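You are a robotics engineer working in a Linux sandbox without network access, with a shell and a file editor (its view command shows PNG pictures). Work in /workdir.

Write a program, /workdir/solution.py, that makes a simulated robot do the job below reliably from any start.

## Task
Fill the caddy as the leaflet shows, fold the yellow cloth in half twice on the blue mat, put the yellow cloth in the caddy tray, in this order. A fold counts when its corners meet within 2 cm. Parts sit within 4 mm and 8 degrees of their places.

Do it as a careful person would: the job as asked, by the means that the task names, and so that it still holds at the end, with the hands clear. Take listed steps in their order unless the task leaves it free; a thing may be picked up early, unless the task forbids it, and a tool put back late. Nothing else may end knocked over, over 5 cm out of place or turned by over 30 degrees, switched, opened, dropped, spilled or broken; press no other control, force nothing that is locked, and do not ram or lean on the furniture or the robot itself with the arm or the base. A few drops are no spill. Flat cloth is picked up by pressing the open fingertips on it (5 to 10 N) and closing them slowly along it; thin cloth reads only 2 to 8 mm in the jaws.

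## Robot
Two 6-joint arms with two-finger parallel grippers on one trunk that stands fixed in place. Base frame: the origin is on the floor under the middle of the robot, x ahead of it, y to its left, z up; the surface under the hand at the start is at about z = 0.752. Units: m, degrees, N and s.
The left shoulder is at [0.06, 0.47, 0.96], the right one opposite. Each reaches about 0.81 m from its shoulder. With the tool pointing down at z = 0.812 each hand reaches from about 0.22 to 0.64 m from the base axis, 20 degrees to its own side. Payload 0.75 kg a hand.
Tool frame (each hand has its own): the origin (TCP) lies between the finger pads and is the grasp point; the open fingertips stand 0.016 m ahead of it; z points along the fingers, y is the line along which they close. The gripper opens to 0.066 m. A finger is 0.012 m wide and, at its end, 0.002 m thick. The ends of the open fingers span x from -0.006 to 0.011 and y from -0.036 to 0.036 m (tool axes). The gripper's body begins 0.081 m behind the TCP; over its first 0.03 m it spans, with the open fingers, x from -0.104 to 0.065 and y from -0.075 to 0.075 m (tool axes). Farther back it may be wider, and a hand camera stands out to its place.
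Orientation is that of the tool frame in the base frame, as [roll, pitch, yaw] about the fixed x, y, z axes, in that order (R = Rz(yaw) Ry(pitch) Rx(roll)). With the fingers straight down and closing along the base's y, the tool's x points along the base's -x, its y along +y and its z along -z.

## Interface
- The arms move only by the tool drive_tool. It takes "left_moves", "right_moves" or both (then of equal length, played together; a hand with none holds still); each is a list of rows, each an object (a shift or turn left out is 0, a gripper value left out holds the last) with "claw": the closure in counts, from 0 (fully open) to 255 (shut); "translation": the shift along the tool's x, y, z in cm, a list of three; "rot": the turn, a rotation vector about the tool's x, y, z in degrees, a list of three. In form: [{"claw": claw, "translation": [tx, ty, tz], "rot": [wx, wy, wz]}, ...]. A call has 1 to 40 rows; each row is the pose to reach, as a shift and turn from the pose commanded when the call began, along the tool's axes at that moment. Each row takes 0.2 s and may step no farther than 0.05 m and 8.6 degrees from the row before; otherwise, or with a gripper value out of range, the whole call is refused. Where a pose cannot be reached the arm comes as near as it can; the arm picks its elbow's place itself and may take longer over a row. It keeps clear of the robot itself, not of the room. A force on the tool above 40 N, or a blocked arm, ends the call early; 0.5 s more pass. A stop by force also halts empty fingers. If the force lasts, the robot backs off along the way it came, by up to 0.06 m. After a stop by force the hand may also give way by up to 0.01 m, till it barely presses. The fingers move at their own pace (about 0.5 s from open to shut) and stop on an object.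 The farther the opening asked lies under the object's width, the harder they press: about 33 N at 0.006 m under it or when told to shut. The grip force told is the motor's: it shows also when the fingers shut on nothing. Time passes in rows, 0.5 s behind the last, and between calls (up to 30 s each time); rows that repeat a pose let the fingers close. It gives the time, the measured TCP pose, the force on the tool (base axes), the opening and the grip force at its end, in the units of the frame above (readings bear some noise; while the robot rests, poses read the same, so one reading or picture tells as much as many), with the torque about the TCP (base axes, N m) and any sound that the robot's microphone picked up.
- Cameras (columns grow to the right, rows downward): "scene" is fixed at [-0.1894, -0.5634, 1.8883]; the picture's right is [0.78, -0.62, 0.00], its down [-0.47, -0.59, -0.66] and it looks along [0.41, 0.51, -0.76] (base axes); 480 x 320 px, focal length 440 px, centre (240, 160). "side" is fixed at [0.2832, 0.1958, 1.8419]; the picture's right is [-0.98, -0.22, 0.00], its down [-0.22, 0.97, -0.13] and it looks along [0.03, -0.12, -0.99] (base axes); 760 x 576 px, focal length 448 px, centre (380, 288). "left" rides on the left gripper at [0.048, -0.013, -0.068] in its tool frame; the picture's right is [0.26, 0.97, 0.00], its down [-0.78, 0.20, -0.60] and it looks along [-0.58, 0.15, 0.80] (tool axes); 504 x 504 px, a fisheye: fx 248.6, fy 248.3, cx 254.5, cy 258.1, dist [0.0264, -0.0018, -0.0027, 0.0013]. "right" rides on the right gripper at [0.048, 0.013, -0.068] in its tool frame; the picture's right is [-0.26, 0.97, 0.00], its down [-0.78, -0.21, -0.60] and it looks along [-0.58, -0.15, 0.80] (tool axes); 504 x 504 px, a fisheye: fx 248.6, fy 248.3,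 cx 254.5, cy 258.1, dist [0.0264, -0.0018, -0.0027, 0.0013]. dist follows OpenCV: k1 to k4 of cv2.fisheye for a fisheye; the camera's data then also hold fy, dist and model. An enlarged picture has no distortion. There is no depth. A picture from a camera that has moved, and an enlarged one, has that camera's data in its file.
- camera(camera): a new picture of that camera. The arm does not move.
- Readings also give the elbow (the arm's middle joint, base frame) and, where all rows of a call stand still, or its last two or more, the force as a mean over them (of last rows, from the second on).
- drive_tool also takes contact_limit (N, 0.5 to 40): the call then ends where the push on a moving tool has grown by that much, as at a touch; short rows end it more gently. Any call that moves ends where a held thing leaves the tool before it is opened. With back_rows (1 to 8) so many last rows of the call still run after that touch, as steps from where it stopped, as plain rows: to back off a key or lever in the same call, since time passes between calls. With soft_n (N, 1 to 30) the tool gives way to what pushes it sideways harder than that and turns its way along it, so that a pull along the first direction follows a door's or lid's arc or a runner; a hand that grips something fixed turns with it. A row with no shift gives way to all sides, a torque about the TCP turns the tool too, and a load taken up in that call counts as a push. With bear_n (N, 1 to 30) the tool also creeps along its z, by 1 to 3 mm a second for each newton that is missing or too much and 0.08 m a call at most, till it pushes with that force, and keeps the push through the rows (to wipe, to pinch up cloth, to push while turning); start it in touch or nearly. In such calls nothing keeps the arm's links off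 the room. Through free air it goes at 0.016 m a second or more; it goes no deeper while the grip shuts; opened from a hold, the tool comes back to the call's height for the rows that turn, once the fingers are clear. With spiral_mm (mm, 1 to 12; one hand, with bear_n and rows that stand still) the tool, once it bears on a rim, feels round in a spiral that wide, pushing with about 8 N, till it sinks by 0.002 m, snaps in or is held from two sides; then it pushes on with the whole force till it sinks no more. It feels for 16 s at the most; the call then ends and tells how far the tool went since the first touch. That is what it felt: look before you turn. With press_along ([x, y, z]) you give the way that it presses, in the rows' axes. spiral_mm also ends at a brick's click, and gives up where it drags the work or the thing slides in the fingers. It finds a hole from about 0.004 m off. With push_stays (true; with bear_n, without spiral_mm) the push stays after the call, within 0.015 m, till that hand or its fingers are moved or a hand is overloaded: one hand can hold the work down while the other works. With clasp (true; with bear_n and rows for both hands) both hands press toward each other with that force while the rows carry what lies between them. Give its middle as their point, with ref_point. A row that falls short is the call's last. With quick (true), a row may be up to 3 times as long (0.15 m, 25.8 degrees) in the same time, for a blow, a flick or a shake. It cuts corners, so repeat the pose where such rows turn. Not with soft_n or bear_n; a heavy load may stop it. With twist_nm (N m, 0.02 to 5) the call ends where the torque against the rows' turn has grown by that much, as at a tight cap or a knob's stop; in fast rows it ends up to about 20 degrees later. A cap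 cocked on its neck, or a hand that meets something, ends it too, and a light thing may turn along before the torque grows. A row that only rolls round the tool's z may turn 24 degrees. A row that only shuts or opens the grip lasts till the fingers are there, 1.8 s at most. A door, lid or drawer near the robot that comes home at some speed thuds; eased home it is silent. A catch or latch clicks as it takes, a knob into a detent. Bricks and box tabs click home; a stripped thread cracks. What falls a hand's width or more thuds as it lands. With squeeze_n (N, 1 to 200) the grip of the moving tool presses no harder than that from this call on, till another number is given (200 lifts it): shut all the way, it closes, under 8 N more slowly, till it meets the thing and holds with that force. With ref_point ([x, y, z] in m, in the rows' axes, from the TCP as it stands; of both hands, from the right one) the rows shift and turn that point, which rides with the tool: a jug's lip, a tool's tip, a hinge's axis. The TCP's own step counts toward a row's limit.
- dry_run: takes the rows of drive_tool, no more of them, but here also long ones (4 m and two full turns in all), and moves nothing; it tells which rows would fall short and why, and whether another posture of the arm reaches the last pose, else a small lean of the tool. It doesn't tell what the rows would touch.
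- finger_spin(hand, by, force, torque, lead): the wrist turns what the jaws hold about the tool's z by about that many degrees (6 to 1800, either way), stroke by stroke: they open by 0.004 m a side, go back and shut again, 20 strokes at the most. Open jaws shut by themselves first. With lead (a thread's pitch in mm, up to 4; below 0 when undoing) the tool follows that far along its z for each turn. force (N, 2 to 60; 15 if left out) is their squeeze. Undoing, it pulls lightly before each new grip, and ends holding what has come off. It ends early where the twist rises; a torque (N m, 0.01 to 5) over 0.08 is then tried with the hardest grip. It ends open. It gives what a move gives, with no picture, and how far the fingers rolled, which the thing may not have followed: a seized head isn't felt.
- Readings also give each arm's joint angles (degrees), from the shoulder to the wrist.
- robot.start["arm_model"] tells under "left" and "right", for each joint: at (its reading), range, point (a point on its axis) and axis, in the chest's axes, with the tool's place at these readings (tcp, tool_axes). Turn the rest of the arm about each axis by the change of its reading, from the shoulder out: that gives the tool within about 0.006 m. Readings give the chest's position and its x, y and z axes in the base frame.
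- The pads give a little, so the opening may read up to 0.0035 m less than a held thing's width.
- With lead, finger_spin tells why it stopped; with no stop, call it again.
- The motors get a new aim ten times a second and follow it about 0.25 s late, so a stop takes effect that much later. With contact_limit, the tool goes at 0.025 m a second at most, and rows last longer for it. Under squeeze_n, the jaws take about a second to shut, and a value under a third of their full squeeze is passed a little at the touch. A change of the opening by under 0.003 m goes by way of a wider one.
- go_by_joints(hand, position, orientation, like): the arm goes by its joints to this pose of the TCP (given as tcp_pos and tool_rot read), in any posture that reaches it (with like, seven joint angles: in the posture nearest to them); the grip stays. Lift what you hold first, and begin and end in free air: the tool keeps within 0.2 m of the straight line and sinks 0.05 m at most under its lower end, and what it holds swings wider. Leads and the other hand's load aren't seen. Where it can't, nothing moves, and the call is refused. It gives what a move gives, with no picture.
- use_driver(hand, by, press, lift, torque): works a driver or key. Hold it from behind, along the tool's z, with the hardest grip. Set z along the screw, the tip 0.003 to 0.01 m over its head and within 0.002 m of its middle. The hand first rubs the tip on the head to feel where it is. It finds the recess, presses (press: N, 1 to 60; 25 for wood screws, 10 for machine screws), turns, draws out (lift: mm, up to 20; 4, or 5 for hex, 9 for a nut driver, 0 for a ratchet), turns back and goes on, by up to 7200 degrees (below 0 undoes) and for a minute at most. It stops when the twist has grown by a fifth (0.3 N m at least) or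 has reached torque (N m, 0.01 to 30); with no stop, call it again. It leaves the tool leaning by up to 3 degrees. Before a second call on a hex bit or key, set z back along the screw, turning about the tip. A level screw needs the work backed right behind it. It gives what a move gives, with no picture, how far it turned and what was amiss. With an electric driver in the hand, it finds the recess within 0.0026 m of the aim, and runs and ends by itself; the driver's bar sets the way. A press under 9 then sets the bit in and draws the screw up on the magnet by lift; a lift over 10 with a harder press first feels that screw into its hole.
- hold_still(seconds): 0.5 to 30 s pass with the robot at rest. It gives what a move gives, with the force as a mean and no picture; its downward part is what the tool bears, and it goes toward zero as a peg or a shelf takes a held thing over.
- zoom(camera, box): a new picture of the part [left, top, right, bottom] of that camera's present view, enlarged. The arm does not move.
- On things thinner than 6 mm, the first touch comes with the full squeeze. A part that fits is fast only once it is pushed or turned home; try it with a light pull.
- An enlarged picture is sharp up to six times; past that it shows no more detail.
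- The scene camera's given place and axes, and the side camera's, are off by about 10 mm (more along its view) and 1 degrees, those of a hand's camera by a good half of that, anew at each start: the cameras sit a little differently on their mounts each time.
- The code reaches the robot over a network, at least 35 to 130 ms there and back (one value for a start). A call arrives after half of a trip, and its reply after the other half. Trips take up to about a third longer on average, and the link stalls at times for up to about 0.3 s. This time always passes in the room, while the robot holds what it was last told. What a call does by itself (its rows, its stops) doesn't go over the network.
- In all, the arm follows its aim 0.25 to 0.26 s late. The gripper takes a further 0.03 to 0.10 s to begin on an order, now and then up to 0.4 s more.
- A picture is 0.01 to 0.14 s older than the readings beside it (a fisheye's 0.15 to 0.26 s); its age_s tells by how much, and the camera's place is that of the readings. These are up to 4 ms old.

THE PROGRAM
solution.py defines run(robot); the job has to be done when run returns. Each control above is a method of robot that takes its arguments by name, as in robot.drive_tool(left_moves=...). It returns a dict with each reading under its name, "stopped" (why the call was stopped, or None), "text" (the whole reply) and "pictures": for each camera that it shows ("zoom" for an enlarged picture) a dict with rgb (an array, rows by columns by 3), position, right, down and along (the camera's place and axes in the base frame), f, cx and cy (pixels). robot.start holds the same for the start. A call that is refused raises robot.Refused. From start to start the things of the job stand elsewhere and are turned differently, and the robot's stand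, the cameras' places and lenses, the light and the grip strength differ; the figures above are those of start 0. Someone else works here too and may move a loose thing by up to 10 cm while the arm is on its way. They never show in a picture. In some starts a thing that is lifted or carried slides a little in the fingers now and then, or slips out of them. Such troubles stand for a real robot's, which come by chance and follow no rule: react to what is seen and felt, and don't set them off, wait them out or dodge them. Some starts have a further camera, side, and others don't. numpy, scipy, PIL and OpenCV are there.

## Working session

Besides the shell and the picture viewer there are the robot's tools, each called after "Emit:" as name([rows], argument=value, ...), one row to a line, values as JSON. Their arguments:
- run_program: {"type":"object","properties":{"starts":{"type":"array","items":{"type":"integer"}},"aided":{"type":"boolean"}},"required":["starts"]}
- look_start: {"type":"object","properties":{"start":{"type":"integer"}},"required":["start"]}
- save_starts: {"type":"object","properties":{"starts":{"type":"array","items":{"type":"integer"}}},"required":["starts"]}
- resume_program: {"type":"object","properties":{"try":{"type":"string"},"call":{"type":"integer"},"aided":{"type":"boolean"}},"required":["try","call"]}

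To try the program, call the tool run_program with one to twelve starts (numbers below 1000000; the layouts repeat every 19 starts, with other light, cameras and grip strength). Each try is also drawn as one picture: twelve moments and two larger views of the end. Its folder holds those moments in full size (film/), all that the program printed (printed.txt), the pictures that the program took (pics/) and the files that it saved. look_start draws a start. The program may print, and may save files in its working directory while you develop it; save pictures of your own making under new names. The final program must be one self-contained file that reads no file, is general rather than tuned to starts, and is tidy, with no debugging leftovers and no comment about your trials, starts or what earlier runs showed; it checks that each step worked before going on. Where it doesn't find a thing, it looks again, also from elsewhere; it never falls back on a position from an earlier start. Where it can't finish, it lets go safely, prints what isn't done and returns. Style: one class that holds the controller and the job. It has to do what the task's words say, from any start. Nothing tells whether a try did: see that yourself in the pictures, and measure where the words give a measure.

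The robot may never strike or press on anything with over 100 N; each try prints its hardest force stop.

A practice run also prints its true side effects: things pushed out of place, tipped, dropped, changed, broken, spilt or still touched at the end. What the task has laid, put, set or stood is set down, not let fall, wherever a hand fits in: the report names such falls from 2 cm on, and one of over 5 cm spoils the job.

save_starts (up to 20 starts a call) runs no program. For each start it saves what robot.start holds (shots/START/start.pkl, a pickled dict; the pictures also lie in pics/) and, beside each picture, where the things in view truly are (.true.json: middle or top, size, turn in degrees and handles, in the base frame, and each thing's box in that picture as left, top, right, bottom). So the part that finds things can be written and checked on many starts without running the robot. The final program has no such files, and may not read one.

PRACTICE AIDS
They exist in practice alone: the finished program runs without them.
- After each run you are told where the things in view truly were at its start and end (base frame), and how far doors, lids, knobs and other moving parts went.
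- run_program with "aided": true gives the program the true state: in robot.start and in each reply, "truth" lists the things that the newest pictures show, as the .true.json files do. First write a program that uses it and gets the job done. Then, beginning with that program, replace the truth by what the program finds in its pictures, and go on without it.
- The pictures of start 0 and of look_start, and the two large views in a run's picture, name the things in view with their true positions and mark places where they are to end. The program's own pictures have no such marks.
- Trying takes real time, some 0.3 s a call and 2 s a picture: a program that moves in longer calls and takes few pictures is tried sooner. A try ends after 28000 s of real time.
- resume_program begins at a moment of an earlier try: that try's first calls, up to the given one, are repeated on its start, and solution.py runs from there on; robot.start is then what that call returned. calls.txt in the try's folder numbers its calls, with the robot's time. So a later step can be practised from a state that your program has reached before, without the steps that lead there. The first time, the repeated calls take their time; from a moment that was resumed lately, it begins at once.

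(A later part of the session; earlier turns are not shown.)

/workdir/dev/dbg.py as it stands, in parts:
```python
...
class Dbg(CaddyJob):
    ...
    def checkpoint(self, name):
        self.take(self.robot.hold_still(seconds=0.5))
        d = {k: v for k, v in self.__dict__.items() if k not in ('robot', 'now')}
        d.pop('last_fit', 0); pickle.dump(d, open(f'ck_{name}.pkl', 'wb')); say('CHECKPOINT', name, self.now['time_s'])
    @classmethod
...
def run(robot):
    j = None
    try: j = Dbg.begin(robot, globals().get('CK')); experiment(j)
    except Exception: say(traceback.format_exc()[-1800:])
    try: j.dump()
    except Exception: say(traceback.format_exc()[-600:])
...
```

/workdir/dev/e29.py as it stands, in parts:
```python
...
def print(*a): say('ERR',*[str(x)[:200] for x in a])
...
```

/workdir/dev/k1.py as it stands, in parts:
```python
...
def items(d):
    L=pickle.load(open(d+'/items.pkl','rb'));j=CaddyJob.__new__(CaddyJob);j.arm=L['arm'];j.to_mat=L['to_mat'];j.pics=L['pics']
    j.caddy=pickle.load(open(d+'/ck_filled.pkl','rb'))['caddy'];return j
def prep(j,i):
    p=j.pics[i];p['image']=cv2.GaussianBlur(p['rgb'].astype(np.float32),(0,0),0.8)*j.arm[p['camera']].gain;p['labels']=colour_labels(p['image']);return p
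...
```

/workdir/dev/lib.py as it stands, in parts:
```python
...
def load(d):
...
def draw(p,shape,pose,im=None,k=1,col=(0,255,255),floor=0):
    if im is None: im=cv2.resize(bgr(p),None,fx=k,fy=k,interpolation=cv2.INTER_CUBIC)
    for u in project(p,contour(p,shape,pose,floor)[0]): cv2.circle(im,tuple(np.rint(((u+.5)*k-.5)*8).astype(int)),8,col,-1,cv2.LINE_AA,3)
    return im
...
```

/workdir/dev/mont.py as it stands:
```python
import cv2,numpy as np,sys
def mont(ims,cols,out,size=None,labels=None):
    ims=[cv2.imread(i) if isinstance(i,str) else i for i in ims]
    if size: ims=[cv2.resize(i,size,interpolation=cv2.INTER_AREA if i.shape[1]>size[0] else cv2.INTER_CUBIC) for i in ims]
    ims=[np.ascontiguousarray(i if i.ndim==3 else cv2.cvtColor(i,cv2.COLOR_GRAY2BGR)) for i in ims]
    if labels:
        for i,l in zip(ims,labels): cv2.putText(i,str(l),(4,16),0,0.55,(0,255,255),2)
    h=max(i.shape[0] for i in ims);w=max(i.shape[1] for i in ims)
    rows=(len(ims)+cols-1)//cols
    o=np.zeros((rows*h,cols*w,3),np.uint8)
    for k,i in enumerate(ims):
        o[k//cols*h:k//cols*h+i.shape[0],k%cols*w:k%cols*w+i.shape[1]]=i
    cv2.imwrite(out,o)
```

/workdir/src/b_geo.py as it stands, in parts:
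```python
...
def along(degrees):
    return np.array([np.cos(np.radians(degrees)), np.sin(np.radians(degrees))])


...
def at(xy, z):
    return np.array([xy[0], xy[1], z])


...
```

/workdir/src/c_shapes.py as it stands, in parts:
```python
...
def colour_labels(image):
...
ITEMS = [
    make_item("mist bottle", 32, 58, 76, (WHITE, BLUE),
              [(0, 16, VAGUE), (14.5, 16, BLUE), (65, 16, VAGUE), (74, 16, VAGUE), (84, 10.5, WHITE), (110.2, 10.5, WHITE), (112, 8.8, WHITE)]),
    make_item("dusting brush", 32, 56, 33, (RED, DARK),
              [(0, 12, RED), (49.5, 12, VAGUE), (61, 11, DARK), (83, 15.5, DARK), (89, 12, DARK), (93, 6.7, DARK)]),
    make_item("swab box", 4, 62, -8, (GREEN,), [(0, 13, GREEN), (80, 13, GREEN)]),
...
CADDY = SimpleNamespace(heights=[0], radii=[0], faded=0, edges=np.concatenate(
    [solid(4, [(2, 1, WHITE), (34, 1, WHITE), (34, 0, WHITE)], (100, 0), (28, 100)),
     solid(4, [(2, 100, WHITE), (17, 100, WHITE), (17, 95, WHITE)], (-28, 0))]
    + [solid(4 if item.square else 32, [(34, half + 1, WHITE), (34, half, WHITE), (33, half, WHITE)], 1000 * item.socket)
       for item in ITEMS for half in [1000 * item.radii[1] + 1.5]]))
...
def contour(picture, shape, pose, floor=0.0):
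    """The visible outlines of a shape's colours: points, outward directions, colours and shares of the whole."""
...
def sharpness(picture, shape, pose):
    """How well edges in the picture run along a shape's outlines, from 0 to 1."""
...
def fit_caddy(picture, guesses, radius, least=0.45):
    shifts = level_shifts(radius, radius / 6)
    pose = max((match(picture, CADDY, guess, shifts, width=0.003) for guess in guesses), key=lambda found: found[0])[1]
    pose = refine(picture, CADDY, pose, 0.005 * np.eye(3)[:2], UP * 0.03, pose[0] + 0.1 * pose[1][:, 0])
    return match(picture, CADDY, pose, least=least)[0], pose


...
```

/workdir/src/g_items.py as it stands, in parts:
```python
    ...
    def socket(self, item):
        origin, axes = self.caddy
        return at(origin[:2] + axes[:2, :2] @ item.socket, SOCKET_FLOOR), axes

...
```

```bash
cd /workdir && cat dev/c.py && python3 dev/c.py 039 | cut -c1-170 | head -120
```

```text
import sys,re,glob,numpy as np
# c.py run : corners relative to the bottom one, in stacking order, after each step of the last fold attempt
for d in sorted(glob.glob(f'runs/{int(sys.argv[1]):03d}_*')):
    T=open(d+'/out.txt').read()
    if 'VARIANT' not in T or (len(sys.argv)>2 and d.split('start')[1] not in sys.argv[2].split(',')): continue
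    L=T.split('VARIANT')[1].split('\n');print('==',*L[0].split()[:1],*L[0].split()[2:]);f=None;o=None
    f2=lambda v:'(%d,%d,%d)'%tuple(v)
    for l in L:
        m=re.match(r'\s*([\d.]+) fold_once -> (.*) p(\d+)',l)
        if m: f=eval(m[2]);o=None
        if l.startswith('ERR') and o is not None: print('  !',l[4:50])
        if l.startswith('  cloth') and f and f[0]:
            C=np.array(eval(l[l.index('[['):l.index(']]')+2]));t=l.split()[1]
            if t=='fold_once':
                k=np.argsort(C[:,1]);R=k[:2][np.argsort(C[k[:2],2])];Lf=k[2:][np.argsort(C[k[2:],2])];o=[Lf[0],Lf[1],R[1],R[0]];print(' ',end='')
            if t[0]=='_' and len(sys.argv)<4: continue
            if abs(C[o[0],1]-C[o[3],1])>150: print('',t[:6],'L',f2(C[o[1]]-C[o[0]]),'R',f2(C[o[2]]-C[o[3]]),end=';' if t=='fold_once' else '\n')
            else: print('   %-6s'%t[:6],*[f2(C[k]-C[o[0]]) for k in o[1:]],'max',int(np.linalg.norm(C[:,None]-C,axis=-1).max()))
== 134 0 0.06 0.012 0.815
  fold_o L (4,-8,3) R (-6,13,19); pat L (4,-6,2) R (-16,-1,4)
 fold_a L (-54,-93,-1) R (48,165,3)
  fold_o L (0,1,14) R (2,2,13); pat L (-7,7,15) R (1,0,10)
   fold_a (-2,0,7) (1,21,0) (4,-13,10) max 35
   pat    (-1,1,4) (1,22,0) (3,-14,8) max 36
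   stow   (-2,-2,3) (-5,-1,5) (0,-2,7) max 7
   pat    (-2,-2,3) (-5,-1,4) (-2,-2,6) max 6
   end    (-2,-2,3) (-5,-1,4) (-2,-2,6) max 6
== 136 0 0.048 0 0.8
  fold_o L (5,-6,2) R (2,7,23); pat L (5,-6,2) R (-10,1,5)
   fold_a (3,-8,1) (-6,-6,14) (14,-15,26) max 33
   pat    (6,-10,1) (-9,-2,9) (5,-8,23) max 24
   stow   (5,-8,1) (-6,-5,15) (7,-31,23) max 39
   pat    (7,-12,1) (-8,-4,11) (4,-31,22) max 38
   end    (7,-12,1) (-8,-4,11) (4,-31,22) max 38
== 137 0.03 0.048 0 0.815
  fold_o L (-1,2,3) R (-5,4,6); pat L (-8,-5,-2) R (-9,0,3)
   fold_a (-11,-7,-4) (-36,1,3) (-5,1,11) max 36
   pat    (-8,-10,0) (-41,3,-2) (-7,0,11) max 41
   stow   (-17,1,-2) (-40,-4,-2) (-10,-18,7) max 40
   pat    (-17,1,-2) (-40,-4,-2) (-10,-18,7) max 40
   end    (-17,1,-2) (-40,-4,-2) (-10,-18,7) max 40
== 138 0 0.06 0 0.815
  fold_o L (1,-8,2) R (-11,1,4); pat L (0,-8,2) R (-12,0,1)
   fold_a (-4,-7,-2) (4,3,7) (16,-20,24) max 35
   pat    (-7,-4,-1) (3,4,5) (3,-8,11) max 16
   stow   (-5,-4,-1) (3,3,6) (9,-33,15) max 37
   pat    (-5,-4,-1) (3,3,6) (8,-33,15) max 37
   end    (-5,-4,-1) (3,3,6) (8,-33,15) max 37
== 139 0.03 0.06 0 0.8
  fold_o L (6,-7,2) R (-2,3,11); pat L (5,-8,2) R (-5,-2,9)
   fold_a (4,-8,1) (-4,16,8) (0,15,15) max 27
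   pat    (7,-9,1) (-6,19,0) (-5,19,4) max 30
   stow   (11,-10,1) (-3,6,4) (0,5,10) max 21
   pat    (11,-10,1) (-3,5,4) (-1,5,9) max 20
   end    (11,-10,1) (-3,5,4) (-1,5,9) max 20
== 140 0 0.048 0.012 0.8
  fold_o L (8,-7,2) R (5,6,14); pat L (10,-7,2) R (-6,-5,12)
   fold_a (9,-7,1) (-6,33,1) (11,-7,28) max 51
   pat    (12,-9,1) (-6,34,0) (6,21,17) max 46
   stow   (10,-8,1) (2,26,4) (18,14,24) max 35
   pat    (11,-13,1) (1,26,0) (8,23,9) max 40
   end    (11,-13,1) (1,26,0) (8,23,9) max 40
== 142 0 0.06 0.012 0.815
  fold_o L (-4,-16,17) R (-2,2,13); pat L (-11,-13,8) R (-4,-2,11)
  ! the cloth is not where it was
   put_cl (-39,-120,7) (52,22,0) (-24,-103,4) max 168
  ! the hands would meet
   put_cl (-96,-66,7) (6,-74,2) (-73,-65,6) max 116
   spread (22,10,7) (160,38,-6) (103,90,-9) max 164
   draw_o (-59,-111,19) (-209,-263,4) (-204,-96,10) max 335
   spread (-59,-111,19) (-209,-263,4) (-204,-96,10) max 335
  ! the hands would meet
   put_cl (-45,-71,6) (-216,-135,-48) (26,-150,40) max 259
== 143 0.03 0.06 0.012 0.8
  fold_o L (-3,-4,11) R (-9,-4,7); pat L (-7,-4,9) R (-10,-5,4)
   fold_a (-4,11,1) (-14,35,0) (-15,28,2) max 37
   pat    (-4,11,1) (-14,35,0) (-17,29,2) max 37
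   stow   (-1,7,1) (-10,32,0) (-12,23,3) max 33
   pat    (-1,7,1) (-10,32,0) (-12,23,3) max 33
   end    (-1,7,1) (-10,32,0) (-12,23,3) max 33
== 144 0 0.048 0 0.8
  fold_o L (3,-2,2) R (-7,6,15); pat L (2,-1,2) R (-11,3,10)
   fold_a (1,-5,1) (-1,-2,13) (15,-11,17) max 25
  ! the hands would meet
   put_cl (1,-5,1) (-1,-2,13) (15,-11,17) max 25
   pat    (1,-4,1) (-4,2,12) (10,-8,15) max 19
   stow   (4,-3,1) (0,2,14) (5,-36,12) max 38
   pat    (1,-1,1) (-1,2,10) (5,-36,11) max 38
   end    (1,-1,1) (-1,2,10) (5,-36,11) max 38
== 145 0.03 0.048 0 0.815
  fold_o L (-10,-5,10) R (2,3,0); pat L (-15,-6,7) R (5,6,-1)
   fold_a (-16,-4,1) (-8,-20,12) (-17,-7,8) max 24
   pat    (-16,-4,1) (-10,-17,10) (-17,-7,8) max 22
   stow   (-16,-5,1) (-3,-29,9) (-15,-7,9) max 30
   pat    (-18,-6,1) (-4,-29,9) (-17,-7,8) max 30
   end    (-18,-6,1) (-4,-29,9) (-17,-7,8) max 30
== 151 0.03 0.06 0.012 0.8
```

```bash
cd /workdir && python3 dev/c.py 039 138,144,134,139 1 | cut -c1-120 | grep -v "fold_o\| L (" | head -60; grep -h "scoop right" runs/039_start{134,136,137,138,139,140,143,144,145}/out.txt | tail -30 | cut -c1-120 | awk '{print}' | tail -0; for s in 134 136 137 138 139 140 143 144 145; do grep "scoop right" runs/039_start$s/out.txt | tail -2 | cut -c1-100 | tr '\n' '|'; echo; done; cat dev/pk.py
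```

```text
== 134 0 0.06 0.012 0.815
   _b     (-1,0,12) (10,-5,64) (16,-35,35) max 64
   _c     (-2,0,12) (7,12,36) (14,-19,8) max 42
   _d     (-1,0,12) (22,15,16) (12,-31,23) max 47
   fold_a (-2,0,7) (1,21,0) (4,-13,10) max 35
   pat    (-1,1,4) (1,22,0) (3,-14,8) max 36
   _a     (-1,0,6) (-6,7,6) (1,-28,9) max 35
   _b     (-1,-1,5) (-5,2,6) (-1,-31,10) max 33
   _c     (-3,-4,5) (-6,-4,6) (0,-4,9) max 9
   _d     (-2,-3,4) (-4,-1,5) (1,-3,7) max 7
   stow   (-2,-2,3) (-5,-1,5) (0,-2,7) max 7
   pat    (-2,-2,3) (-5,-1,4) (-2,-2,6) max 6
   end    (-2,-2,3) (-5,-1,4) (-2,-2,6) max 6
== 138 0 0.06 0 0.815
   _b     (-4,-7,-2) (-2,-42,75) (32,-75,56) max 98
   _c     (-4,-7,-2) (-1,-25,41) (30,-58,20) max 68
   _d     (-4,-7,-2) (1,-5,21) (31,-43,21) max 57
   fold_a (-4,-7,-2) (4,3,7) (16,-20,24) max 35
   pat    (-7,-4,-1) (3,4,5) (3,-8,11) max 16
   _a     (-7,-5,-2) (2,3,5) (1,-25,12) max 28
   _b     (-5,-6,-1) (2,4,6) (8,-28,13) max 33
   _c     (-5,-6,1) (2,4,3) (9,-29,31) max 43
   _d     (-5,-4,-1) (3,3,6) (9,-34,15) max 38
   stow   (-5,-4,-1) (3,3,6) (9,-33,15) max 37
   pat    (-5,-4,-1) (3,3,6) (8,-33,15) max 37
   end    (-5,-4,-1) (3,3,6) (8,-33,15) max 37
== 139 0.03 0.06 0 0.8
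   _b     (4,-8,2) (-3,-36,72) (5,-43,74) max 85
   _c     (4,-8,2) (-1,-20,42) (7,-25,45) max 51
   _d     (4,-8,2) (0,-8,22) (8,-22,30) max 38
   fold_a (4,-8,1) (-4,16,8) (0,15,15) max 27
   pat    (7,-9,1) (-6,19,0) (-5,19,4) max 30
   _a     (8,-9,1) (-7,11,2) (-5,9,8) max 25
   _b     (9,-9,1) (-3,7,4) (-1,5,10) max 20
   _c     (10,-7,-4) (-2,4,9) (1,1,14) max 21
   _d     (10,-10,1) (-4,5,5) (-1,4,10) max 20
   stow   (11,-10,1) (-3,6,4) (0,5,10) max 21
   pat    (11,-10,1) (-3,5,4) (-1,5,9) max 20
   end    (11,-10,1) (-3,5,4) (-1,5,9) max 20
== 144 0 0.048 0 0.8
   _b     (1,-5,2) (2,-45,81) (17,-60,80) max 101
   _c     (1,-5,2) (2,-25,50) (17,-40,49) max 65
   _d     (1,-5,2) (2,-12,28) (14,-31,27) max 43
   fold_a (1,-5,1) (-1,-2,13) (15,-11,17) max 25
  ! the hands would meet
   put_cl (1,-5,1) (-1,-2,13) (15,-11,17) max 25
   pat    (1,-4,1) (-4,2,12) (10,-8,15) max 19
   _a     (1,-4,1) (-4,2,12) (-2,-26,13) max 29
   _b     (3,-3,1) (-3,1,12) (7,-33,13) max 36
   _c     (3,0,4) (-3,8,11) (5,-31,28) max 43
   _d     (4,-3,1) (0,2,14) (6,-36,12) max 38
   stow   (4,-3,1) (0,2,14) (5,-36,12) max 38
   pat    (1,-1,1) (-1,2,10) (5,-36,11) max 38
   end    (1,-1,1) (-1,2,10) (5,-36,11) max 38
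 850.0 scoop right -> (True, [-81.0, -147.0], 92, 'tilt', 11, 0.0025, 11.0) p42| 910.5 scoop right -> (True, [-71.0, -96.0], 94, 'tilt', 18, 0.0028, 25.7) p56|
 835.9 scoop right -> (True, [-106.0, -123.0], 89, 'tilt', 11, 0.0027, 5.6) p25| 903.9 scoop right -> (True, [-92.0, -103.0], 89, 'tilt', 18, 0.0017, 32.4) p39|
 708.2 scoop right -> (True, [-111.0, -106.0], 85, 'tilt', 11, 0.0028, 9.8) p29| 776.7 scoop right -> (True, [-103.0, -107.0], 93, 'tilt', 17, 0.0079, 26.8) p43|
 741.5 scoop right -> (True, [-106.0, -124.0], 88, 'tilt', 11, 0.0027, 4.4) p32| 810.7 scoop right -> (True, [-94.0, -112.0], 88, 'tilt', 18, 0.0019, 33.0) p46|
 607.6 scoop right -> (True, [-102.0, -118.0], 86, 'tilt', 12, 0.0028, 5.2) p14| 675.8 scoop right -> (True, [-86.0, -95.0], 90, 'tilt', 18, 0.0044, 17.7) p28|
 740.7 scoop right -> (True, [-114.0, -125.0], 85, 'tilt', 11, 0.0027, 32.9) p32| 811.4 scoop right -> (True, [-98.0, -86.0], 95, 'tilt', 18, 0.0037, 32.8) p46|
 601.8 scoop right -> (True, [-102.0, -123.0], 90, 'tilt', 12, 0.0021, 26.0) p15| 665.7 scoop right -> (True, [-94.0, -110.0], 96, 'tilt', 18, 0.0037, 25.8) p29|
 530.3 scoop right -> (True, [-120.0, -107.0], 82, 'tilt', 11, 0.003, 6.4) p15| 606.2 scoop right -> (True, [-99.0, -56.0], 87, 'tilt', 18, 0.0021, 20.8) p29|
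 613.5 scoop right -> (True, [-100.0, -152.0], 94, 'tilt', 10, 0.0025, 8.6) p20| 675.6 scoop right -> (True, [-90.0, -109.0], 95, 'tilt', 18, 0.0017, 22.9) p34|
from lib import *
import re
# pk.py run size starts tags nth cam(0 left,1 right)  -> peeks of the last fold (nth=-2) or stow (nth=-1)
r,S,starts,tags,nth,cams=int(sys.argv[1]),int(sys.argv[2]),sys.argv[3].split(','),sys.argv[4],int(sys.argv[5]),sys.argv[6];ims=[];lab=[]
for s in starts:
    d=f'runs/{r:03d}_start{s}';L=pickle.load(open(d+'/log.pkl','rb'))['pics'];T=open(d+'/out.txt').read()
    for c in cams:
      for t in tags:
        i=int(re.findall(r'peek %s -> 0 p(\d+)'%t,T)[nth])+int(c);im=bgr(L[i])
        g=cv2.cvtColor(im,cv2.COLOR_BGR2LAB);g[...,0]=cv2.createCLAHE(2,(2,2)).apply(g[...,0]);im=cv2.cvtColor(g,cv2.COLOR_LAB2BGR)
        if c=='0': im=im[::-1,::-1]
        else: im=im[20:340,92:412]
        ims.append(cv2.resize(im,(S,S),interpolation=cv2.INTER_AREA));lab.append(f'{s}/{t}{i}')
mont(ims,min(len(ims),1600//S),'v/a.png',labels=lab)
```

```bash
cd /workdir
for d in runs/03[789]_*; do grep -B3 "enter_socket.*False" $d/out.txt | grep -v "^--" | sed "s/^/${d#runs/} /" ; done | grep "enter_socket\|check_grasp" | cut -c1-150 | grep -B1 "enter_socket.*False" | grep -v "^--" | paste - - | awk '{$1=$1};1' | sed 's/check_grasp right//; s/0[0-9]*_start[0-9]* [0-9.]* enter_socket.*-> False//' | cut -c1-150 | head -50; head -c 600 runs/039_start136/calls.txt
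```

```text
037_start114 364.4  dropper bottle -> sc 1.11 gap 21.7 foot [-0.9 -0.1 54.8] tilt [ 1. -0.2] err [-0. 2. -1.2] T1 p46  p46
037_start115 217.8  swab box -> sc 1.24 gap 24.6 foot [-2.4 -0.1 62.8] tilt [-0.1 -0.1] err [ 0.7 2.2 -2.1] T0 p29  p29
037_start117 365.7  dropper bottle -> sc 0.88 gap 22.5 foot [-4.3 -0.7 48.2] tilt [ 5.5 -0.2] err [0. 1. 2.8] T4 p47  p47
037_start117 403.9  dropper bottle -> sc 0.92 gap 21.9 foot [-4.5 -0.7 49.8] tilt [4.7 0.1] err [1.2 2.1 2.2] T2 p52  p52
037_start118 216.0  swab box -> sc 0.97 gap 24.7 foot [-2. -0.8 61.6] tilt [-0.3 0.3] err [ 0.7 2.3 -1.3] T2 p29  p29
037_start123 316.7  lens pen -> sc 1.01 gap 18.9 foot [ 0.8 -0.2 64.5] tilt [2.6 0.1] err [2.1 1.6 2.7] T2 p37  p37
037_start123 429.0  dropper bottle -> sc 1.15 gap 21.6 foot [-1.3 -0. 52.1] tilt [ 1.1 -0.2] err [0.6 2.2 0.7] T1 p50  p50
037_start132 356.4  dropper bottle -> sc 0.90 gap 21.6 foot [-1.6 0.4 52. ] tilt [ 1.5 -0.1] err [-0.9 1.5 1.2] T1 p45  p45
038_start114 364.9  dropper bottle -> sc 0.99 gap 21.6 foot [-5.1 -1.2 52.9] tilt [5.2 0.3] err [0.6 3.2 1.1] T7 p47  p47
038_start115 357.7  dropper bottle -> sc 1.11 gap 21.7 foot [-3. -0.2 51.6] tilt [0.8 0.1] err [ 1.4 2.9 -0.6] T1 p47  p47
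038_start115 395.8  dropper bottle -> sc 1.00 gap 21.6 foot [-2.7 0. 51.8] tilt [ 0.9 -0.4] err [ 1.5 2.8 -0.2] T1 p52  p52
038_start117 76.0  mist bottle -> sc 0.69 gap 30.9 foot [-31.4 -0.7 76.5] tilt [25.1 -0.1] err [-0. -1.2 1.9] T27 p13  p13
038_start117 391.4  dropper bottle -> sc 1.06 gap 21.5 foot [-0.1 0.1 51. ] tilt [ 1. -0.4] err [0.2 1.4 0.9] T2 p50  p50
038_start117 428.0  dropper bottle -> sc 0.92 gap 22.2 foot [-5.2 -0.7 48.9] tilt [5.1 0. ] err [0.4 1.3 2.7] T3 p55  p55
038_start117 466.8  dropper bottle -> sc 1.17 gap 22.0 foot [-0.3 -0.2 52.7] tilt [0.2 0.1] err [ 0.8 1.1 -0.2] T1 p60  p60
038_start117 503.4  dropper bottle -> sc 1.11 gap 21.8 foot [-2.3 -0.5 51.7] tilt [0.7 0.3] err [ 0.4 1.2 -0.4] T1 p65  p65
038_start123 382.4  dropper bottle -> sc 1.12 gap 21.7 foot [-3.6 -0.3 50.1] tilt [ 1.1 -0.1] err [ 1.1 1.7 -0.6] T1 p46  p46
039_start134 328.1  dropper bottle -> sc 0.74 gap 21.5 foot [-1.8 0.1 51.7] tilt [ 1.4 -0. ] err [0.4 1.1 1.1] T1 p45  p45
039_start134 364.6  dropper bottle -> sc 0.78 gap 21.5 foot [-0.8 0.2 50.4] tilt [ 1.3 -0.1] err [-0.4 1.2 1.2] T1 p50  p50
039_start136 209.0  swab box -> sc 1.11 gap 24.0 foot [-0.6 0.2 62.7] tilt [-0.5 -0.2] err [ 0.5 3.9 -2.6] T1 p29  p29
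039_start136 242.4  swab box -> sc 1.23 gap 24.3 foot [-0.2 -0.1 63.6] tilt [-0.3 -0. ] err [ 0.9 3.6 -3. ] T0 p34  p34
039_start136 271.6  swab box -> sc 1.15 gap 24.3 foot [-2.8 -0.4 61.7] tilt [-0.3 0.1] err [ 0.1 3.5 -2.5] T1 p39  p39
039_start136 428.7  dropper bottle -> sc 1.04 gap 21.7 foot [-2.1 -0. 51.2] tilt [ 1. -0.2] err [ 0.2 2.3 -0.8] T1 p61  p61
039_start136 461.9  dropper bottle -> sc 1.02 gap 21.5 foot [ 0.1 -0.1 54.4] tilt [ 0.9 -0.1] err [ 0.2 2.5 -1.1] T1 p66  p66
039_start136 495.8  dropper bottle -> sc 1.06 gap 21.2 foot [-0.3 -0.3 53.5] tilt [0.7 0.3] err [ 0.1 2.5 -1.4] T1 p71  p71
039_start137 321.5  dropper bottle -> sc 1.12 gap 21.4 foot [-1.3 -0.6 53.4] tilt [0.7 0.3] err [ 0.6 1.4 -1.2] T1 p45  p45
039_start139 226.6  swab box -> sc 1.22 gap 24.5 foot [-0.4 0.2 64.9] tilt [-0.1 -0.1] err [ 0.5 2.4 -2.2] T0 p30  p30
039_start143 346.5  dropper bottle -> sc 1.11 gap 21.6 foot [-2. -0.2 54.6] tilt [1. 0.2] err [-0.8 1.4 -0.4] T0 p45  p45
1 1.8 s drive_tool
2 1.8 s camera
3 5.5 s drive_tool
4 5.5 s zoom
5 5.7 s camera
6 9.0 s drive_tool
7 12.2 s drive_tool
8 12.2 s zoom
9 12.3 s camera
10 15.2 s drive_tool
11 17.4 s drive_tool
12 17.5 s camera
13 19.4 s drive_tool
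14 22.2 s drive_tool
15 22.2 s camera
16 27.5 s drive_tool
17 27.5 s camera
18 32.1 s drive_tool
19 32.1 s camera
20 34.6 s zoom
21 36.1 s drive_tool
22 38.3 s drive_tool
23 39.5 s drive_tool
24 40.6 s drive_tool
25 42.5 s drive_tool
26 43.5 s drive_tool
27 47.2 s drive_tool
28 47.2 s zoom
29 49.7 s drive_tool
30 51.3 s drive_tool
31 53.1 s drive_tool
32 55.3 s drive_
```

```bash
cd /workdir && awk '$1>190 && $1<300' runs/039_start136/out.txt | cut -c1-140 | head -30; echo; awk '$1>405 && $1<535' runs/039_start136/out.txt | grep "insert\|enter" | cut -c1-140; grep -h " insert " runs/03[789]_*/out.txt | grep False | cut -c1-90 | awk '{print $3,$(NF-4)}' | sort | uniq -c | sort -k2 | head -40
```

```text
 204.7 pick right swab box -> (True, [-141.0, -38.0, 814.0], -268, [-2.3, -0.0, 61.5], 0.024) p28
 209.0 check_grasp right swab box -> sc 1.11 gap 24.0 foot [-0.6  0.2 62.7] tilt [-0.5 -0.2] err [ 0.5  3.9 -2.6] T1 p29
 209.0 enter_socket swab box -> False p29
 214.4 check_grasp right swab box -> sc 1.19 gap 24.0 foot [-0.4  0.4 62.7] tilt [-0.8 -0.4] err [ 0.8  1.9 -2.1] T1 p30
 222.3 let_go right swab box -> [-139.3, -40.0, 749.7] p30
 225.7 locate_caddy -> ([-36.8, -309.1, 750.0], np.float64(0.08)) p31
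 225.7 in_socket swab box -> False p31
 225.7 insert swab box -> (np.False_, 0.33, [63.2, -317.0, 754.0]) p31
 225.7 next_step swab box -> ('right', [63.0, -317.0, 754.0], 'from', [-140.0, -40.0, 752.0], 'up') p31
 238.4 pick right swab box -> (True, [-140.0, -40.0, 814.0], -270, [0.2, -0.0, 61.5], 0.0243) p33
 242.4 check_grasp right swab box -> sc 1.23 gap 24.3 foot [-0.2 -0.1 63.6] tilt [-0.3 -0. ] err [ 0.9  3.6 -3. ] T0 p34
 242.4 enter_socket swab box -> False p34
 247.6 check_grasp right swab box -> sc 1.27 gap 24.3 foot [-0.   0.  63.6] tilt [-0.5 -0.1] err [ 1.1  1.  -2.2] T1 p35
 254.4 let_go right swab box -> [-140.2, -41.5, 749.9] p35
 257.7 locate_caddy -> ([-36.9, -309.0, 750.0], np.float64(0.06)) p36
 257.7 in_socket swab box -> False p36
 257.7 insert swab box -> (np.False_, 0.35, [63.1, -316.9, 754.0]) p36
 257.7 next_step swab box -> ('right', [63.0, -317.0, 754.0], 'from', [-140.0, -40.0, 752.0], 'up') p36
 267.6 pick right swab box -> (True, [-141.0, -44.0, 812.0], -270, [-2.8, -0.0, 59.7], 0.0243) p38
 271.6 check_grasp right swab box -> sc 1.15 gap 24.3 foot [-2.8 -0.4 61.7] tilt [-0.3  0.1] err [ 0.1  3.5 -2.5] T1 p39
 271.6 enter_socket swab box -> False p39
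 276.8 check_grasp right swab box -> sc 1.21 gap 24.3 foot [-2.6 -0.4 61.7] tilt [-0.5  0.2] err [ 0.8  1.8 -2.4] T1 p40
 283.9 let_go right swab box -> [-140.7, -42.4, 749.6] p40
 287.3 locate_caddy -> ([-36.8, -309.0, 750.0], np.float64(0.02)) p41
 287.3 in_socket swab box -> False p41
 287.3 insert swab box -> (np.False_, 0.34, [63.2, -316.9, 754.0]) p41
 287.3 next_step swab box -> ('right', [63.0, -317.0, 754.0], 'from', [-140.0, -40.0, 752.0], 'up') p41

 428.7 enter_socket dropper bottle -> False p61
 445.4 insert dropper bottle -> (np.False_, 0.29, [63.2, -388.9, 754.0]) p63
 461.9 enter_socket dropper bottle -> False p66
 478.6 insert dropper bottle -> (np.False_, 0.31, [63.0, -389.0, 754.0]) p68
 495.8 enter_socket dropper bottle -> False p71
 513.6 insert dropper bottle -> (np.False_, 0.33, [63.0, -388.9, 754.0]) p73
      1 dropper 0.07,
      1 dropper 0.08,
      1 dropper 0.1,
      1 dropper 0.12,
      1 dropper 0.13,
      1 dropper 0.15,
      1 dropper 0.16,
      1 dropper 0.18,
      3 dropper 0.21,
      1 dropper 0.22,
      1 dropper 0.28,
      1 dropper 0.29,
      1 dropper 0.31,
      4 dropper 0.33,
      1 dropper 0.5,
      1 lens 0.34,
      1 mist 0.09,
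      1 swab 0.32,
      1 swab 0.33,
      3 swab 0.34,
      1 swab 0.35,
```

```bash
cd /workdir && cat dev/lib.py dev/k1.py | head -60; cat > dev/k2.py <<'E'
from lib import *
import glob
ims=[];lab=[]
for r,s,i in ((39,136,29),(39,136,61),(38,117,50),(38,115,47)):
    d=f'runs/{r:03d}_start{s}';D=pickle.load(open(d+'/items.pkl','rb'));p=D['pics'][i]
    im=cv2.GaussianBlur(p['rgb'].astype(np.float32),(0,0),0.8)*D['arm']['right'].gain;L=colour_labels(im)
    pal=np.array([[0,0,0],[255,0,0],[255,255,255],[0,0,255],[90,90,90],[0,255,0],[0,140,255],[200,0,200],[0,0,0]],np.uint8)
    ims+=[np.clip(im,0,255).astype(np.uint8)[...,::-1].copy(),pal[L]];lab+=[f'{s}/{i}','']
mont([cv2.resize(i,(380,380)) for i in ims],4,'v/a.png',labels=lab)
E
python3 dev/k2.py
```

```text
import sys,glob,pickle,os
sys.path.insert(0,'/workdir/dev')
from mont import mont
exec(''.join(open(f).read() for f in sorted(glob.glob('/workdir/src/*.py'))))
np.set_printoptions(precision=2,suppress=True,linewidth=200)
def last(s): return sorted(glob.glob(f'/workdir/runs/*_start{s}'))[-1]
def load(d):
    if isinstance(d,int): d=last(d)
    L=pickle.load(open(d+'/log.pkl','rb'))
    for p in L['pics']: p['image']=cv2.GaussianBlur(p['rgb'].astype(np.float32),(0,0),0.8)
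    for h,k in(('right',2),('left',4)):
        if not hasattr(L['arm'][h],'gain'): p=L['pics'][k];L['arm'][h].gain=MAT_COLOUR/np.median(p['image'][mat_mask(p['image'])],0)
    for p in L['pics']:
        if p['camera'] in HANDS: p['image']*=L['arm'][p['camera']].gain;p['labels']=colour_labels(p['image'])
    j=CaddyJob.__new__(CaddyJob);j.arm=L['arm'];j.to_mat=L['to_mat'];j.pics=L['pics'];j.truth=L['truth']
    return j
def bgr(p,g=0.8): return np.ascontiguousarray((255*(p['rgb'][...,::-1]/255.)**g).astype('uint8'))

NAMES=['screen mist bottle','dusting brush','swab box','lens pen','dropper bottle']
def draw(p,shape,pose,im=None,k=1,col=(0,255,255),floor=0):
    if im is None: im=cv2.resize(bgr(p),None,fx=k,fy=k,interpolation=cv2.INTER_CUBIC)
    for u in project(p,contour(p,shape,pose,floor)[0]): cv2.circle(im,tuple(np.rint(((u+.5)*k-.5)*8).astype(int)),8,col,-1,cv2.LINE_AA,3)
    return im
PAL=np.array([[128,128,128],[255,100,0],[255,255,255],[0,0,255],[0,0,0],[0,200,0],[0,140,255],[200,0,160]],np.uint8)
from lib import *
import re
def items(d):
    L=pickle.load(open(d+'/items.pkl','rb'));j=CaddyJob.__new__(CaddyJob);j.arm=L['arm'];j.to_mat=L['to_mat'];j.pics=L['pics']
    j.caddy=pickle.load(open(d+'/ck_filled.pkl','rb'))['caddy'];return j
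def prep(j,i):
    p=j.pics[i];p['image']=cv2.GaussianBlur(p['rgb'].astype(np.float32),(0,0),0.8)*j.arm[p['camera']].gain;p['labels']=colour_labels(p['image']);return p
if __name__=='__main__':
  R={i.name:[] for i in ITEMS};E={i.name:[] for i in ITEMS}
  for d in sorted(glob.glob('runs/03[789]_*')):
    if not os.path.exists(d+'/items.pkl'): continue
    j=items(d);T=open(d+'/out.txt').read()
    for n,i in re.findall(r'in_socket (.*) -> True p(\d+)',T):
        it=[x for x in ITEMS if x.name==n][0];p=prep(j,int(i));S=j.socket(it)
        sc,pose=match(p,it,S,level_shifts(0.003,0.001),BAR_TOP,0.002,0.3);R[n].append((round(float(sc),2),d[-3:]))
    for n,v,s in re.findall(r'let_go right (.*) -> (\[.*\]) p\d+\n.*in_socket.*\n.*insert .* -> \(True, [\d.]+, (\[.*\])\)',T):
        E[n].append(np.array(eval(v))-eval(s))
  for n in R:
    print(n,len(R[n]),sorted(R[n])[:6],'med',np.median([a for a,b in R[n]]));e=np.array(E[n]);print('   foot err xy',np.sort(np.linalg.norm(e[:,:2],axis=1))[-4:],'z',np.sort(e[:,2])[[0,1,-3,-2,-1]])
```

View /workdir/v/a.png

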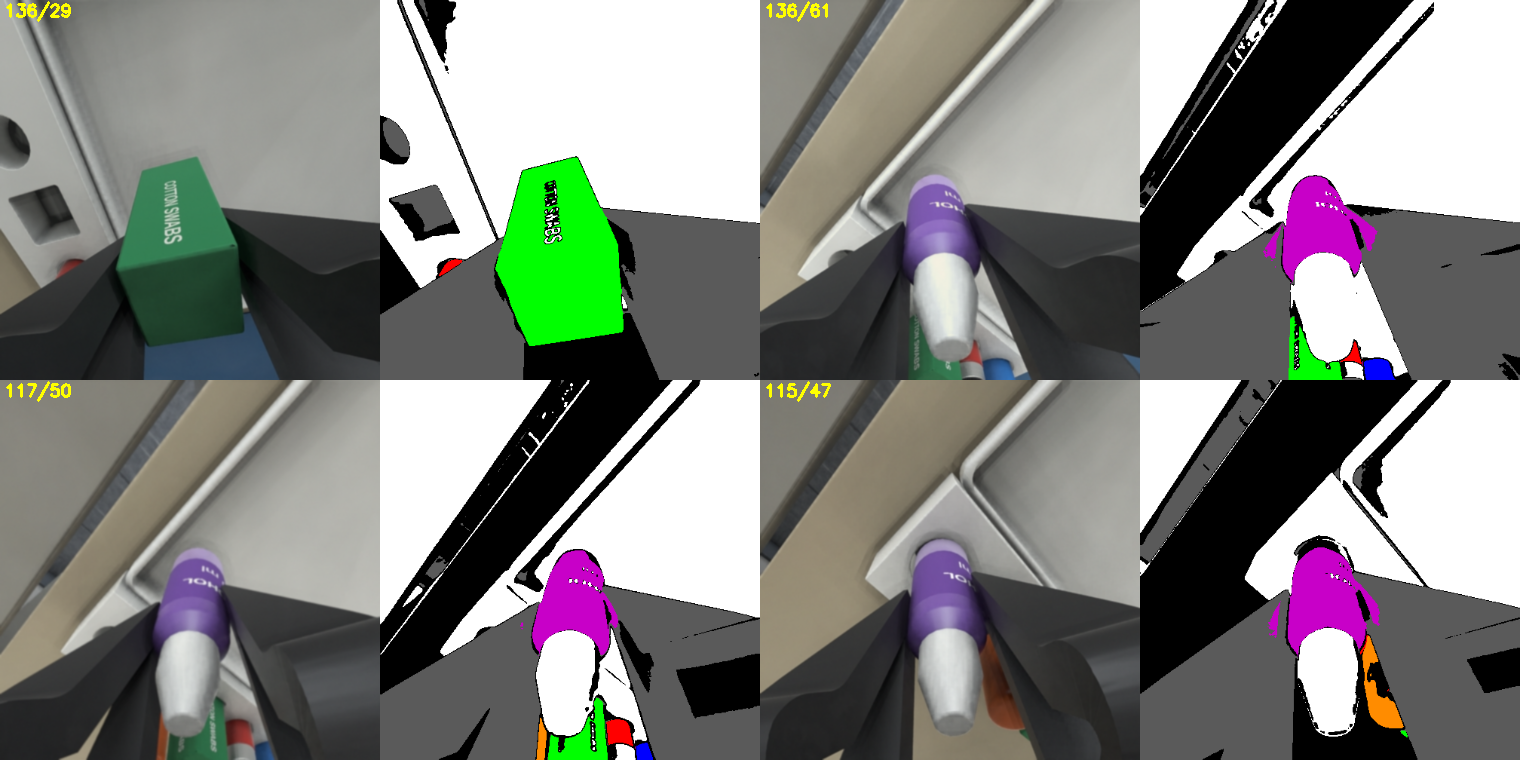

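```bash
cd /workdir && cat > dev/k3.py <<'E'
from k1 import *
rng=np.random.default_rng(0);G=[];B=[]
for d in sorted(glob.glob('runs/03[89]_*'))[::2]+['runs/039_start136']:
    if not os.path.exists(d+'/items.pkl'): continue
    j=items(d);T=open(d+'/out.txt').read().split('CHECKPOINT')[0].split('\n');ids=[];run=[]
    for l in T:
        m=re.search(r'check_grasp right (.*) -> sc.* p(\d+)',l)
        if m: run.append((m[1],int(m[2])))
        elif 'enter_socket' in l: ids+=run;run=[]
        elif ' pick ' in l: run=[]
    for n,i in ids:
        p=prep(j,i);k=[x.name for x in ITEMS].index(n);it=ITEMS[k]
        p['known']=[(it,p['fit'][1])]+[(o,j.socket(o)) for o in ITEMS[:k]]
        sc,pose=fit_caddy(p,[j.caddy],0.006,0.08);G.append((k,sc,sharpness(p,CADDY,pose),1000*np.linalg.norm(pose[0]+pose[1][:,:2]@it.socket-j.caddy[0]-j.caddy[1][:,:2]@it.socket),int(d[-3:]),i))
        s=at(along(rng.uniform(0,360))*rng.uniform(.015,.08),0);sc,pose=fit_caddy(p,[(j.caddy[0]+s,j.caddy[1])],0.006,0.08);B.append((k,sc,sharpness(p,CADDY,pose)))
G,B=np.array(G),np.array(B)
for k in range(5):
    g,b=G[G[:,0]==k],B[B[:,0]==k];print(k,len(g),'score',np.sort(g[:,1])[:3],'sharp',np.sort(g[:,2])[:4],'shift',np.sort(g[:,3])[-4:],'| bad',np.sort(b[:,1])[-3:],np.sort(b[:,2])[-3:])
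print(G[(G[:,1]<.35)|(G[:,3]>3)])
E
python3 dev/k3.py 2>&1 | tail -40; cd dev; grep -n "swab" ../runs/039_start134/out.txt | tail -9 | cut -c1-150
```

```text
0 25 score [0.55 0.57 0.58] sharp [0.51 0.51 0.56 0.56] shift [3.02 3.05 4.02 4.03] | bad [0.32 0.46 0.71] [0.31 0.32 0.5 ]
1 26 score [0.42 0.43 0.45] sharp [0.47 0.48 0.48 0.5 ] shift [2.11 2.63 2.66 2.73] | bad [0.36 0.42 0.62] [0.45 0.46 0.5 ]
2 31 score [0.33 0.33 0.34] sharp [0.52 0.52 0.53 0.55] shift [1.68 1.68 1.7  2.01] | bad [0.24 0.31 0.36] [0.37 0.49 0.63]
3 24 score [0.52 0.54 0.54] sharp [0.49 0.49 0.59 0.59] shift [1.07 1.1  1.21 1.26] | bad [0.31 0.34 0.36] [0.34 0.43 0.54]
4 38 score [0.08 0.15 0.18] sharp [0.1  0.12 0.15 0.16] shift [1.55 1.8  3.25 3.79] | bad [0.35 0.37 0.39] [0.44 0.6  0.63]
[[  4.     0.15   0.16   3.25 117.    50.  ]
 [  4.     0.18   0.15   3.79 117.    55.  ]
 [  4.     0.21   0.1    0.4  117.    60.  ]
 [  4.     0.08   0.12   0.41 117.    65.  ]
 [  0.     0.68   0.64   4.03 126.    13.  ]
 [  2.     0.33   0.56   0.94 136.    29.  ]
 [  2.     0.35   0.57   1.18 136.    34.  ]
 [  2.     0.34   0.52   0.78 136.    39.  ]
 [  4.     0.29   0.4    0.89 136.    61.  ]
 [  4.     0.31   0.52   1.12 136.    66.  ]
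 [  4.     0.32   0.51   1.19 136.    71.  ]
 [  0.     0.66   0.6    3.02 138.    14.  ]
 [  0.     0.82   0.51   3.05 140.    12.  ]
 [  0.     0.66   0.69   4.02 140.    13.  ]
 [  4.     0.18   0.18   1.24 143.    45.  ]
 [  2.     0.33   0.56   0.94 136.    29.  ]
 [  2.     0.35   0.57   1.18 136.    34.  ]
 [  2.     0.34   0.52   0.78 136.    39.  ]
 [  4.     0.29   0.4    0.89 136.    61.  ]
 [  4.     0.31   0.52   1.12 136.    66.  ]
 [  4.     0.32   0.51   1.19 136.    71.  ]]
36: 180.5 let_go left swab box -> [-140.8, -38.8, 753.3] p26
37: 180.5 next_step swab box -> ('right', [64.0, -316.0, 754.0], 'from', [-140.0, -40.0, 752.0], 'up') p26
38: 197.5 pick right swab box -> (True, [-139.0, -35.0, 814.0], 88, [1.9, 0.0, 62.4], 0.0246) p28
39: 201.7 check_grasp right swab box -> sc 0.97 gap 24.6 foot [ 0.3 -0.2 68.7] tilt [0.9 0. ] err [ 0.4  2.5 -6.2] T2 p29
40: 204.2 check_grasp right swab box -> sc 0.91 gap 24.6 foot [ 0.8  0.2 66.9] tilt [ 0.7 -0.1] err [-0.2  2.6 -4.6] T1 p30
41: 211.9 enter_socket swab box -> True p30
42: 218.4 let_go right swab box -> [64.9, -300.5, 768.3] p30
43: 218.4 in_socket swab box -> True p31
44: 218.4 insert swab box -> (True, 0.64, [63.2, -316.2, 754.0]) p31
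```

```bash
cd /workdir && cat > dev/k2.py <<'E'
from k1 import *
ims=[];lab=[]
for r,s,i in ((38,117,50),(38,117,65),(39,143,45),(39,136,61)):
    j=items(f'runs/{r:03d}_start{s}');p=prep(j,i);it=ITEMS[4];p['known']=[(it,p['fit'][1])]+[(o,j.socket(o)) for o in ITEMS[:4]]
    ims.append(cv2.resize(draw(p,CADDY,j.caddy),(400,400)));P,_,_,sh=contour(p,CADDY,j.caddy);lab.append(f'{s}/{i} {len(P)} {sh.sum():.2f}')
mont(ims,4,'v/a.png',labels=lab)
E
python3 dev/k2.py
```

```text
(no output)
```

View /workdir/v/a.png

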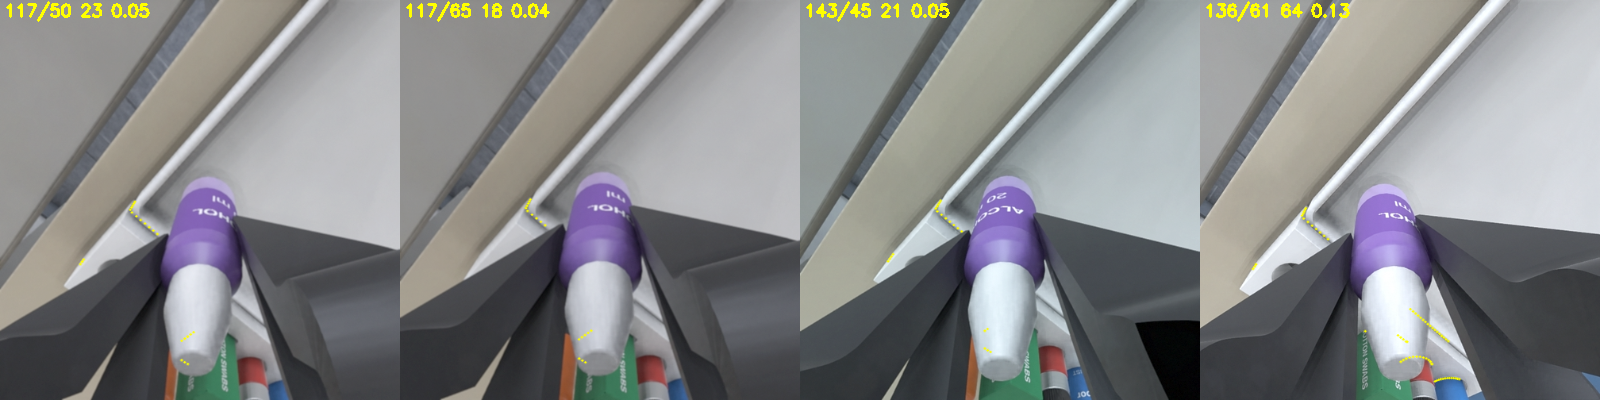

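```bash
cd /workdir && python3 dev/s.py 039 151 60 | cut -c1-330; tail -14 runs/039_start151/out.txt | cut -c1-160; python3 dev/s.py 039 142 60 | cut -c1-330; cat dev/b5.py | head -20
```

```text
== 151 0.03 0.06 0.012 0.8
 L18 DRAW L23 R21 s275 held[175,101] trail[96,34] x[17,-70] fl[6.5,2.6]  p6 
 L30 Rx0 R21 s214 STOP( the held thin) !the cloth slipped or caught put_cloth_down
 !the left hand was held up put_cloth_down
 L15 !the cloth slipped or caught put_cloth_down
 !the left hand was held up put_cloth_down
 L27 DRAW L31 hang273 Lx0 L24 hang282 R19 s254 L28 DRAW L49 !the cloth is not where it was RuntimeError: the cloth is not where it was RuntimeError: the left hand cannot reach [-0.13   0.166  0.9
    self.park(hand)
    ~~~~~~~~~^^^^^^
  File "solution.py", line 861, in park
    self.follow({hand: [self.within_reach(hand, raised(self.pose(hand), max(0.93 - self.pose(hand)[0][2], 0))),
    ~~~~~~~~~~~^^^^^^^^^^^^^^^^^^^^^^^^^^^^^^^^^^^^^^^^^^^^^^^^^^^^^^^^^^^^^^^^^^^^^^^^^^^^^^^^^^^^^^^^^^^^^^^^
                        self.park_pose(hand)] for hand in hands})
                        ^^^^^^^^^^^^^^^^^^^^^^^^^^^^^^^^^^^^^^^^^
  File "solution.py", line 714, in follow
    return self.play({hand: self.joint_path(hand, poses) for hand, poses in self.spaced(paths, pace).items()},
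                            ~~~~~~~~~~~~~~~^^^^^^^^^^^^^
  File "solution.py", line 653, in joint_path
    raise RuntimeError(f"the {hand} hand cannot reach {np.round(position, 3)}")
RuntimeError: the left hand cannot reach [-0.13   0.166  0.941]

== 142 0 0.06 0.012 0.815
 L28 DRAW L17 R19 s269 held[170,105] trail[99,69] x[-18,17] fl[5.6,1.3]  p6 
 L18 R17 s267 held[99,94] trail[96,115] x[-144,-155] fl[1.2,0.4]  p12 
 L17 R19 s266 held[98,114] trail[118,96] x[-145,-113] fl[0.3,0.4] FOLD p17  d[13,24]
 check True [286,143,304,142] 8.2 p18
 pat d[12,19,281,282,292,294]
 side_ends[[-119.0,-170.0],[30.0,-152.0]] R17 !the cloth is not where it was put_cloth_down
 check False [131,112,187,117] 37.1 p22
 L18 R23 !the hands would meet put_cloth_down
 L25 hang181 L19 hang325 R14 s298 L17 DRAW L16 !the hands would meet put_cloth_down
 TimeoutError
from b3 import *
# overview after the k-th 'cloth' line: b5.py run starts k[,k..] [size]
ims=[];lab=[];S=int(sys.argv[4]) if len(sys.argv)>4 else 390
for s in sys.argv[2].split(','):
    d=f'runs/{int(sys.argv[1]):03d}_start{s}';L=pickle.load(open(d+'/log.pkl','rb'))['pics'];n=-1;row=[]
    for l in open(d+'/out.txt').read().split('VARIANT')[1].split('\n'):
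        m=re.search(r' p(\d+)$',l)
        if m: n=int(m[1])
        if l.startswith('  cloth'): row.append((n,l.split()[1],np.array(eval(l[l.index('[['):l.index(']]')+2]))/1000))
    for k in eval('['+sys.argv[3]+']'):
        c=[p for p in L[row[k][0]+1:] if p['camera'] in HANDS] if k<len(row) else []
        if not c: ims.append(np.zeros((S,S,3),np.uint8));lab.append('');continue
        _,tag,C=row[k];rim=cloth_outline(dict(c[0],image=c[0]['rgb'].astype(np.float32)));mid=(rim.min(0)+rim.max(0))/2 if len(rim) else C.mean(0);h=0.21 if k else 0.15
        im=rectify(c[0],mid,h,S)
        for q,t in zip(C,'ABCD'): mark(im,mid,h,q,(0,0,255));cv2.putText(im,t,(int((mid[1]+h-q[1])/2/h*S)+5,int((mid[0]+h-q[0])/2/h*S)),0,0.5,(0,0,255),1,cv2.LINE_AA)
        ims.append(im);lab.append(f'{s} {tag[:9]} p{c[0]["n"]}')
mont(ims,1600//S,'v/a.png',labels=lab)
```

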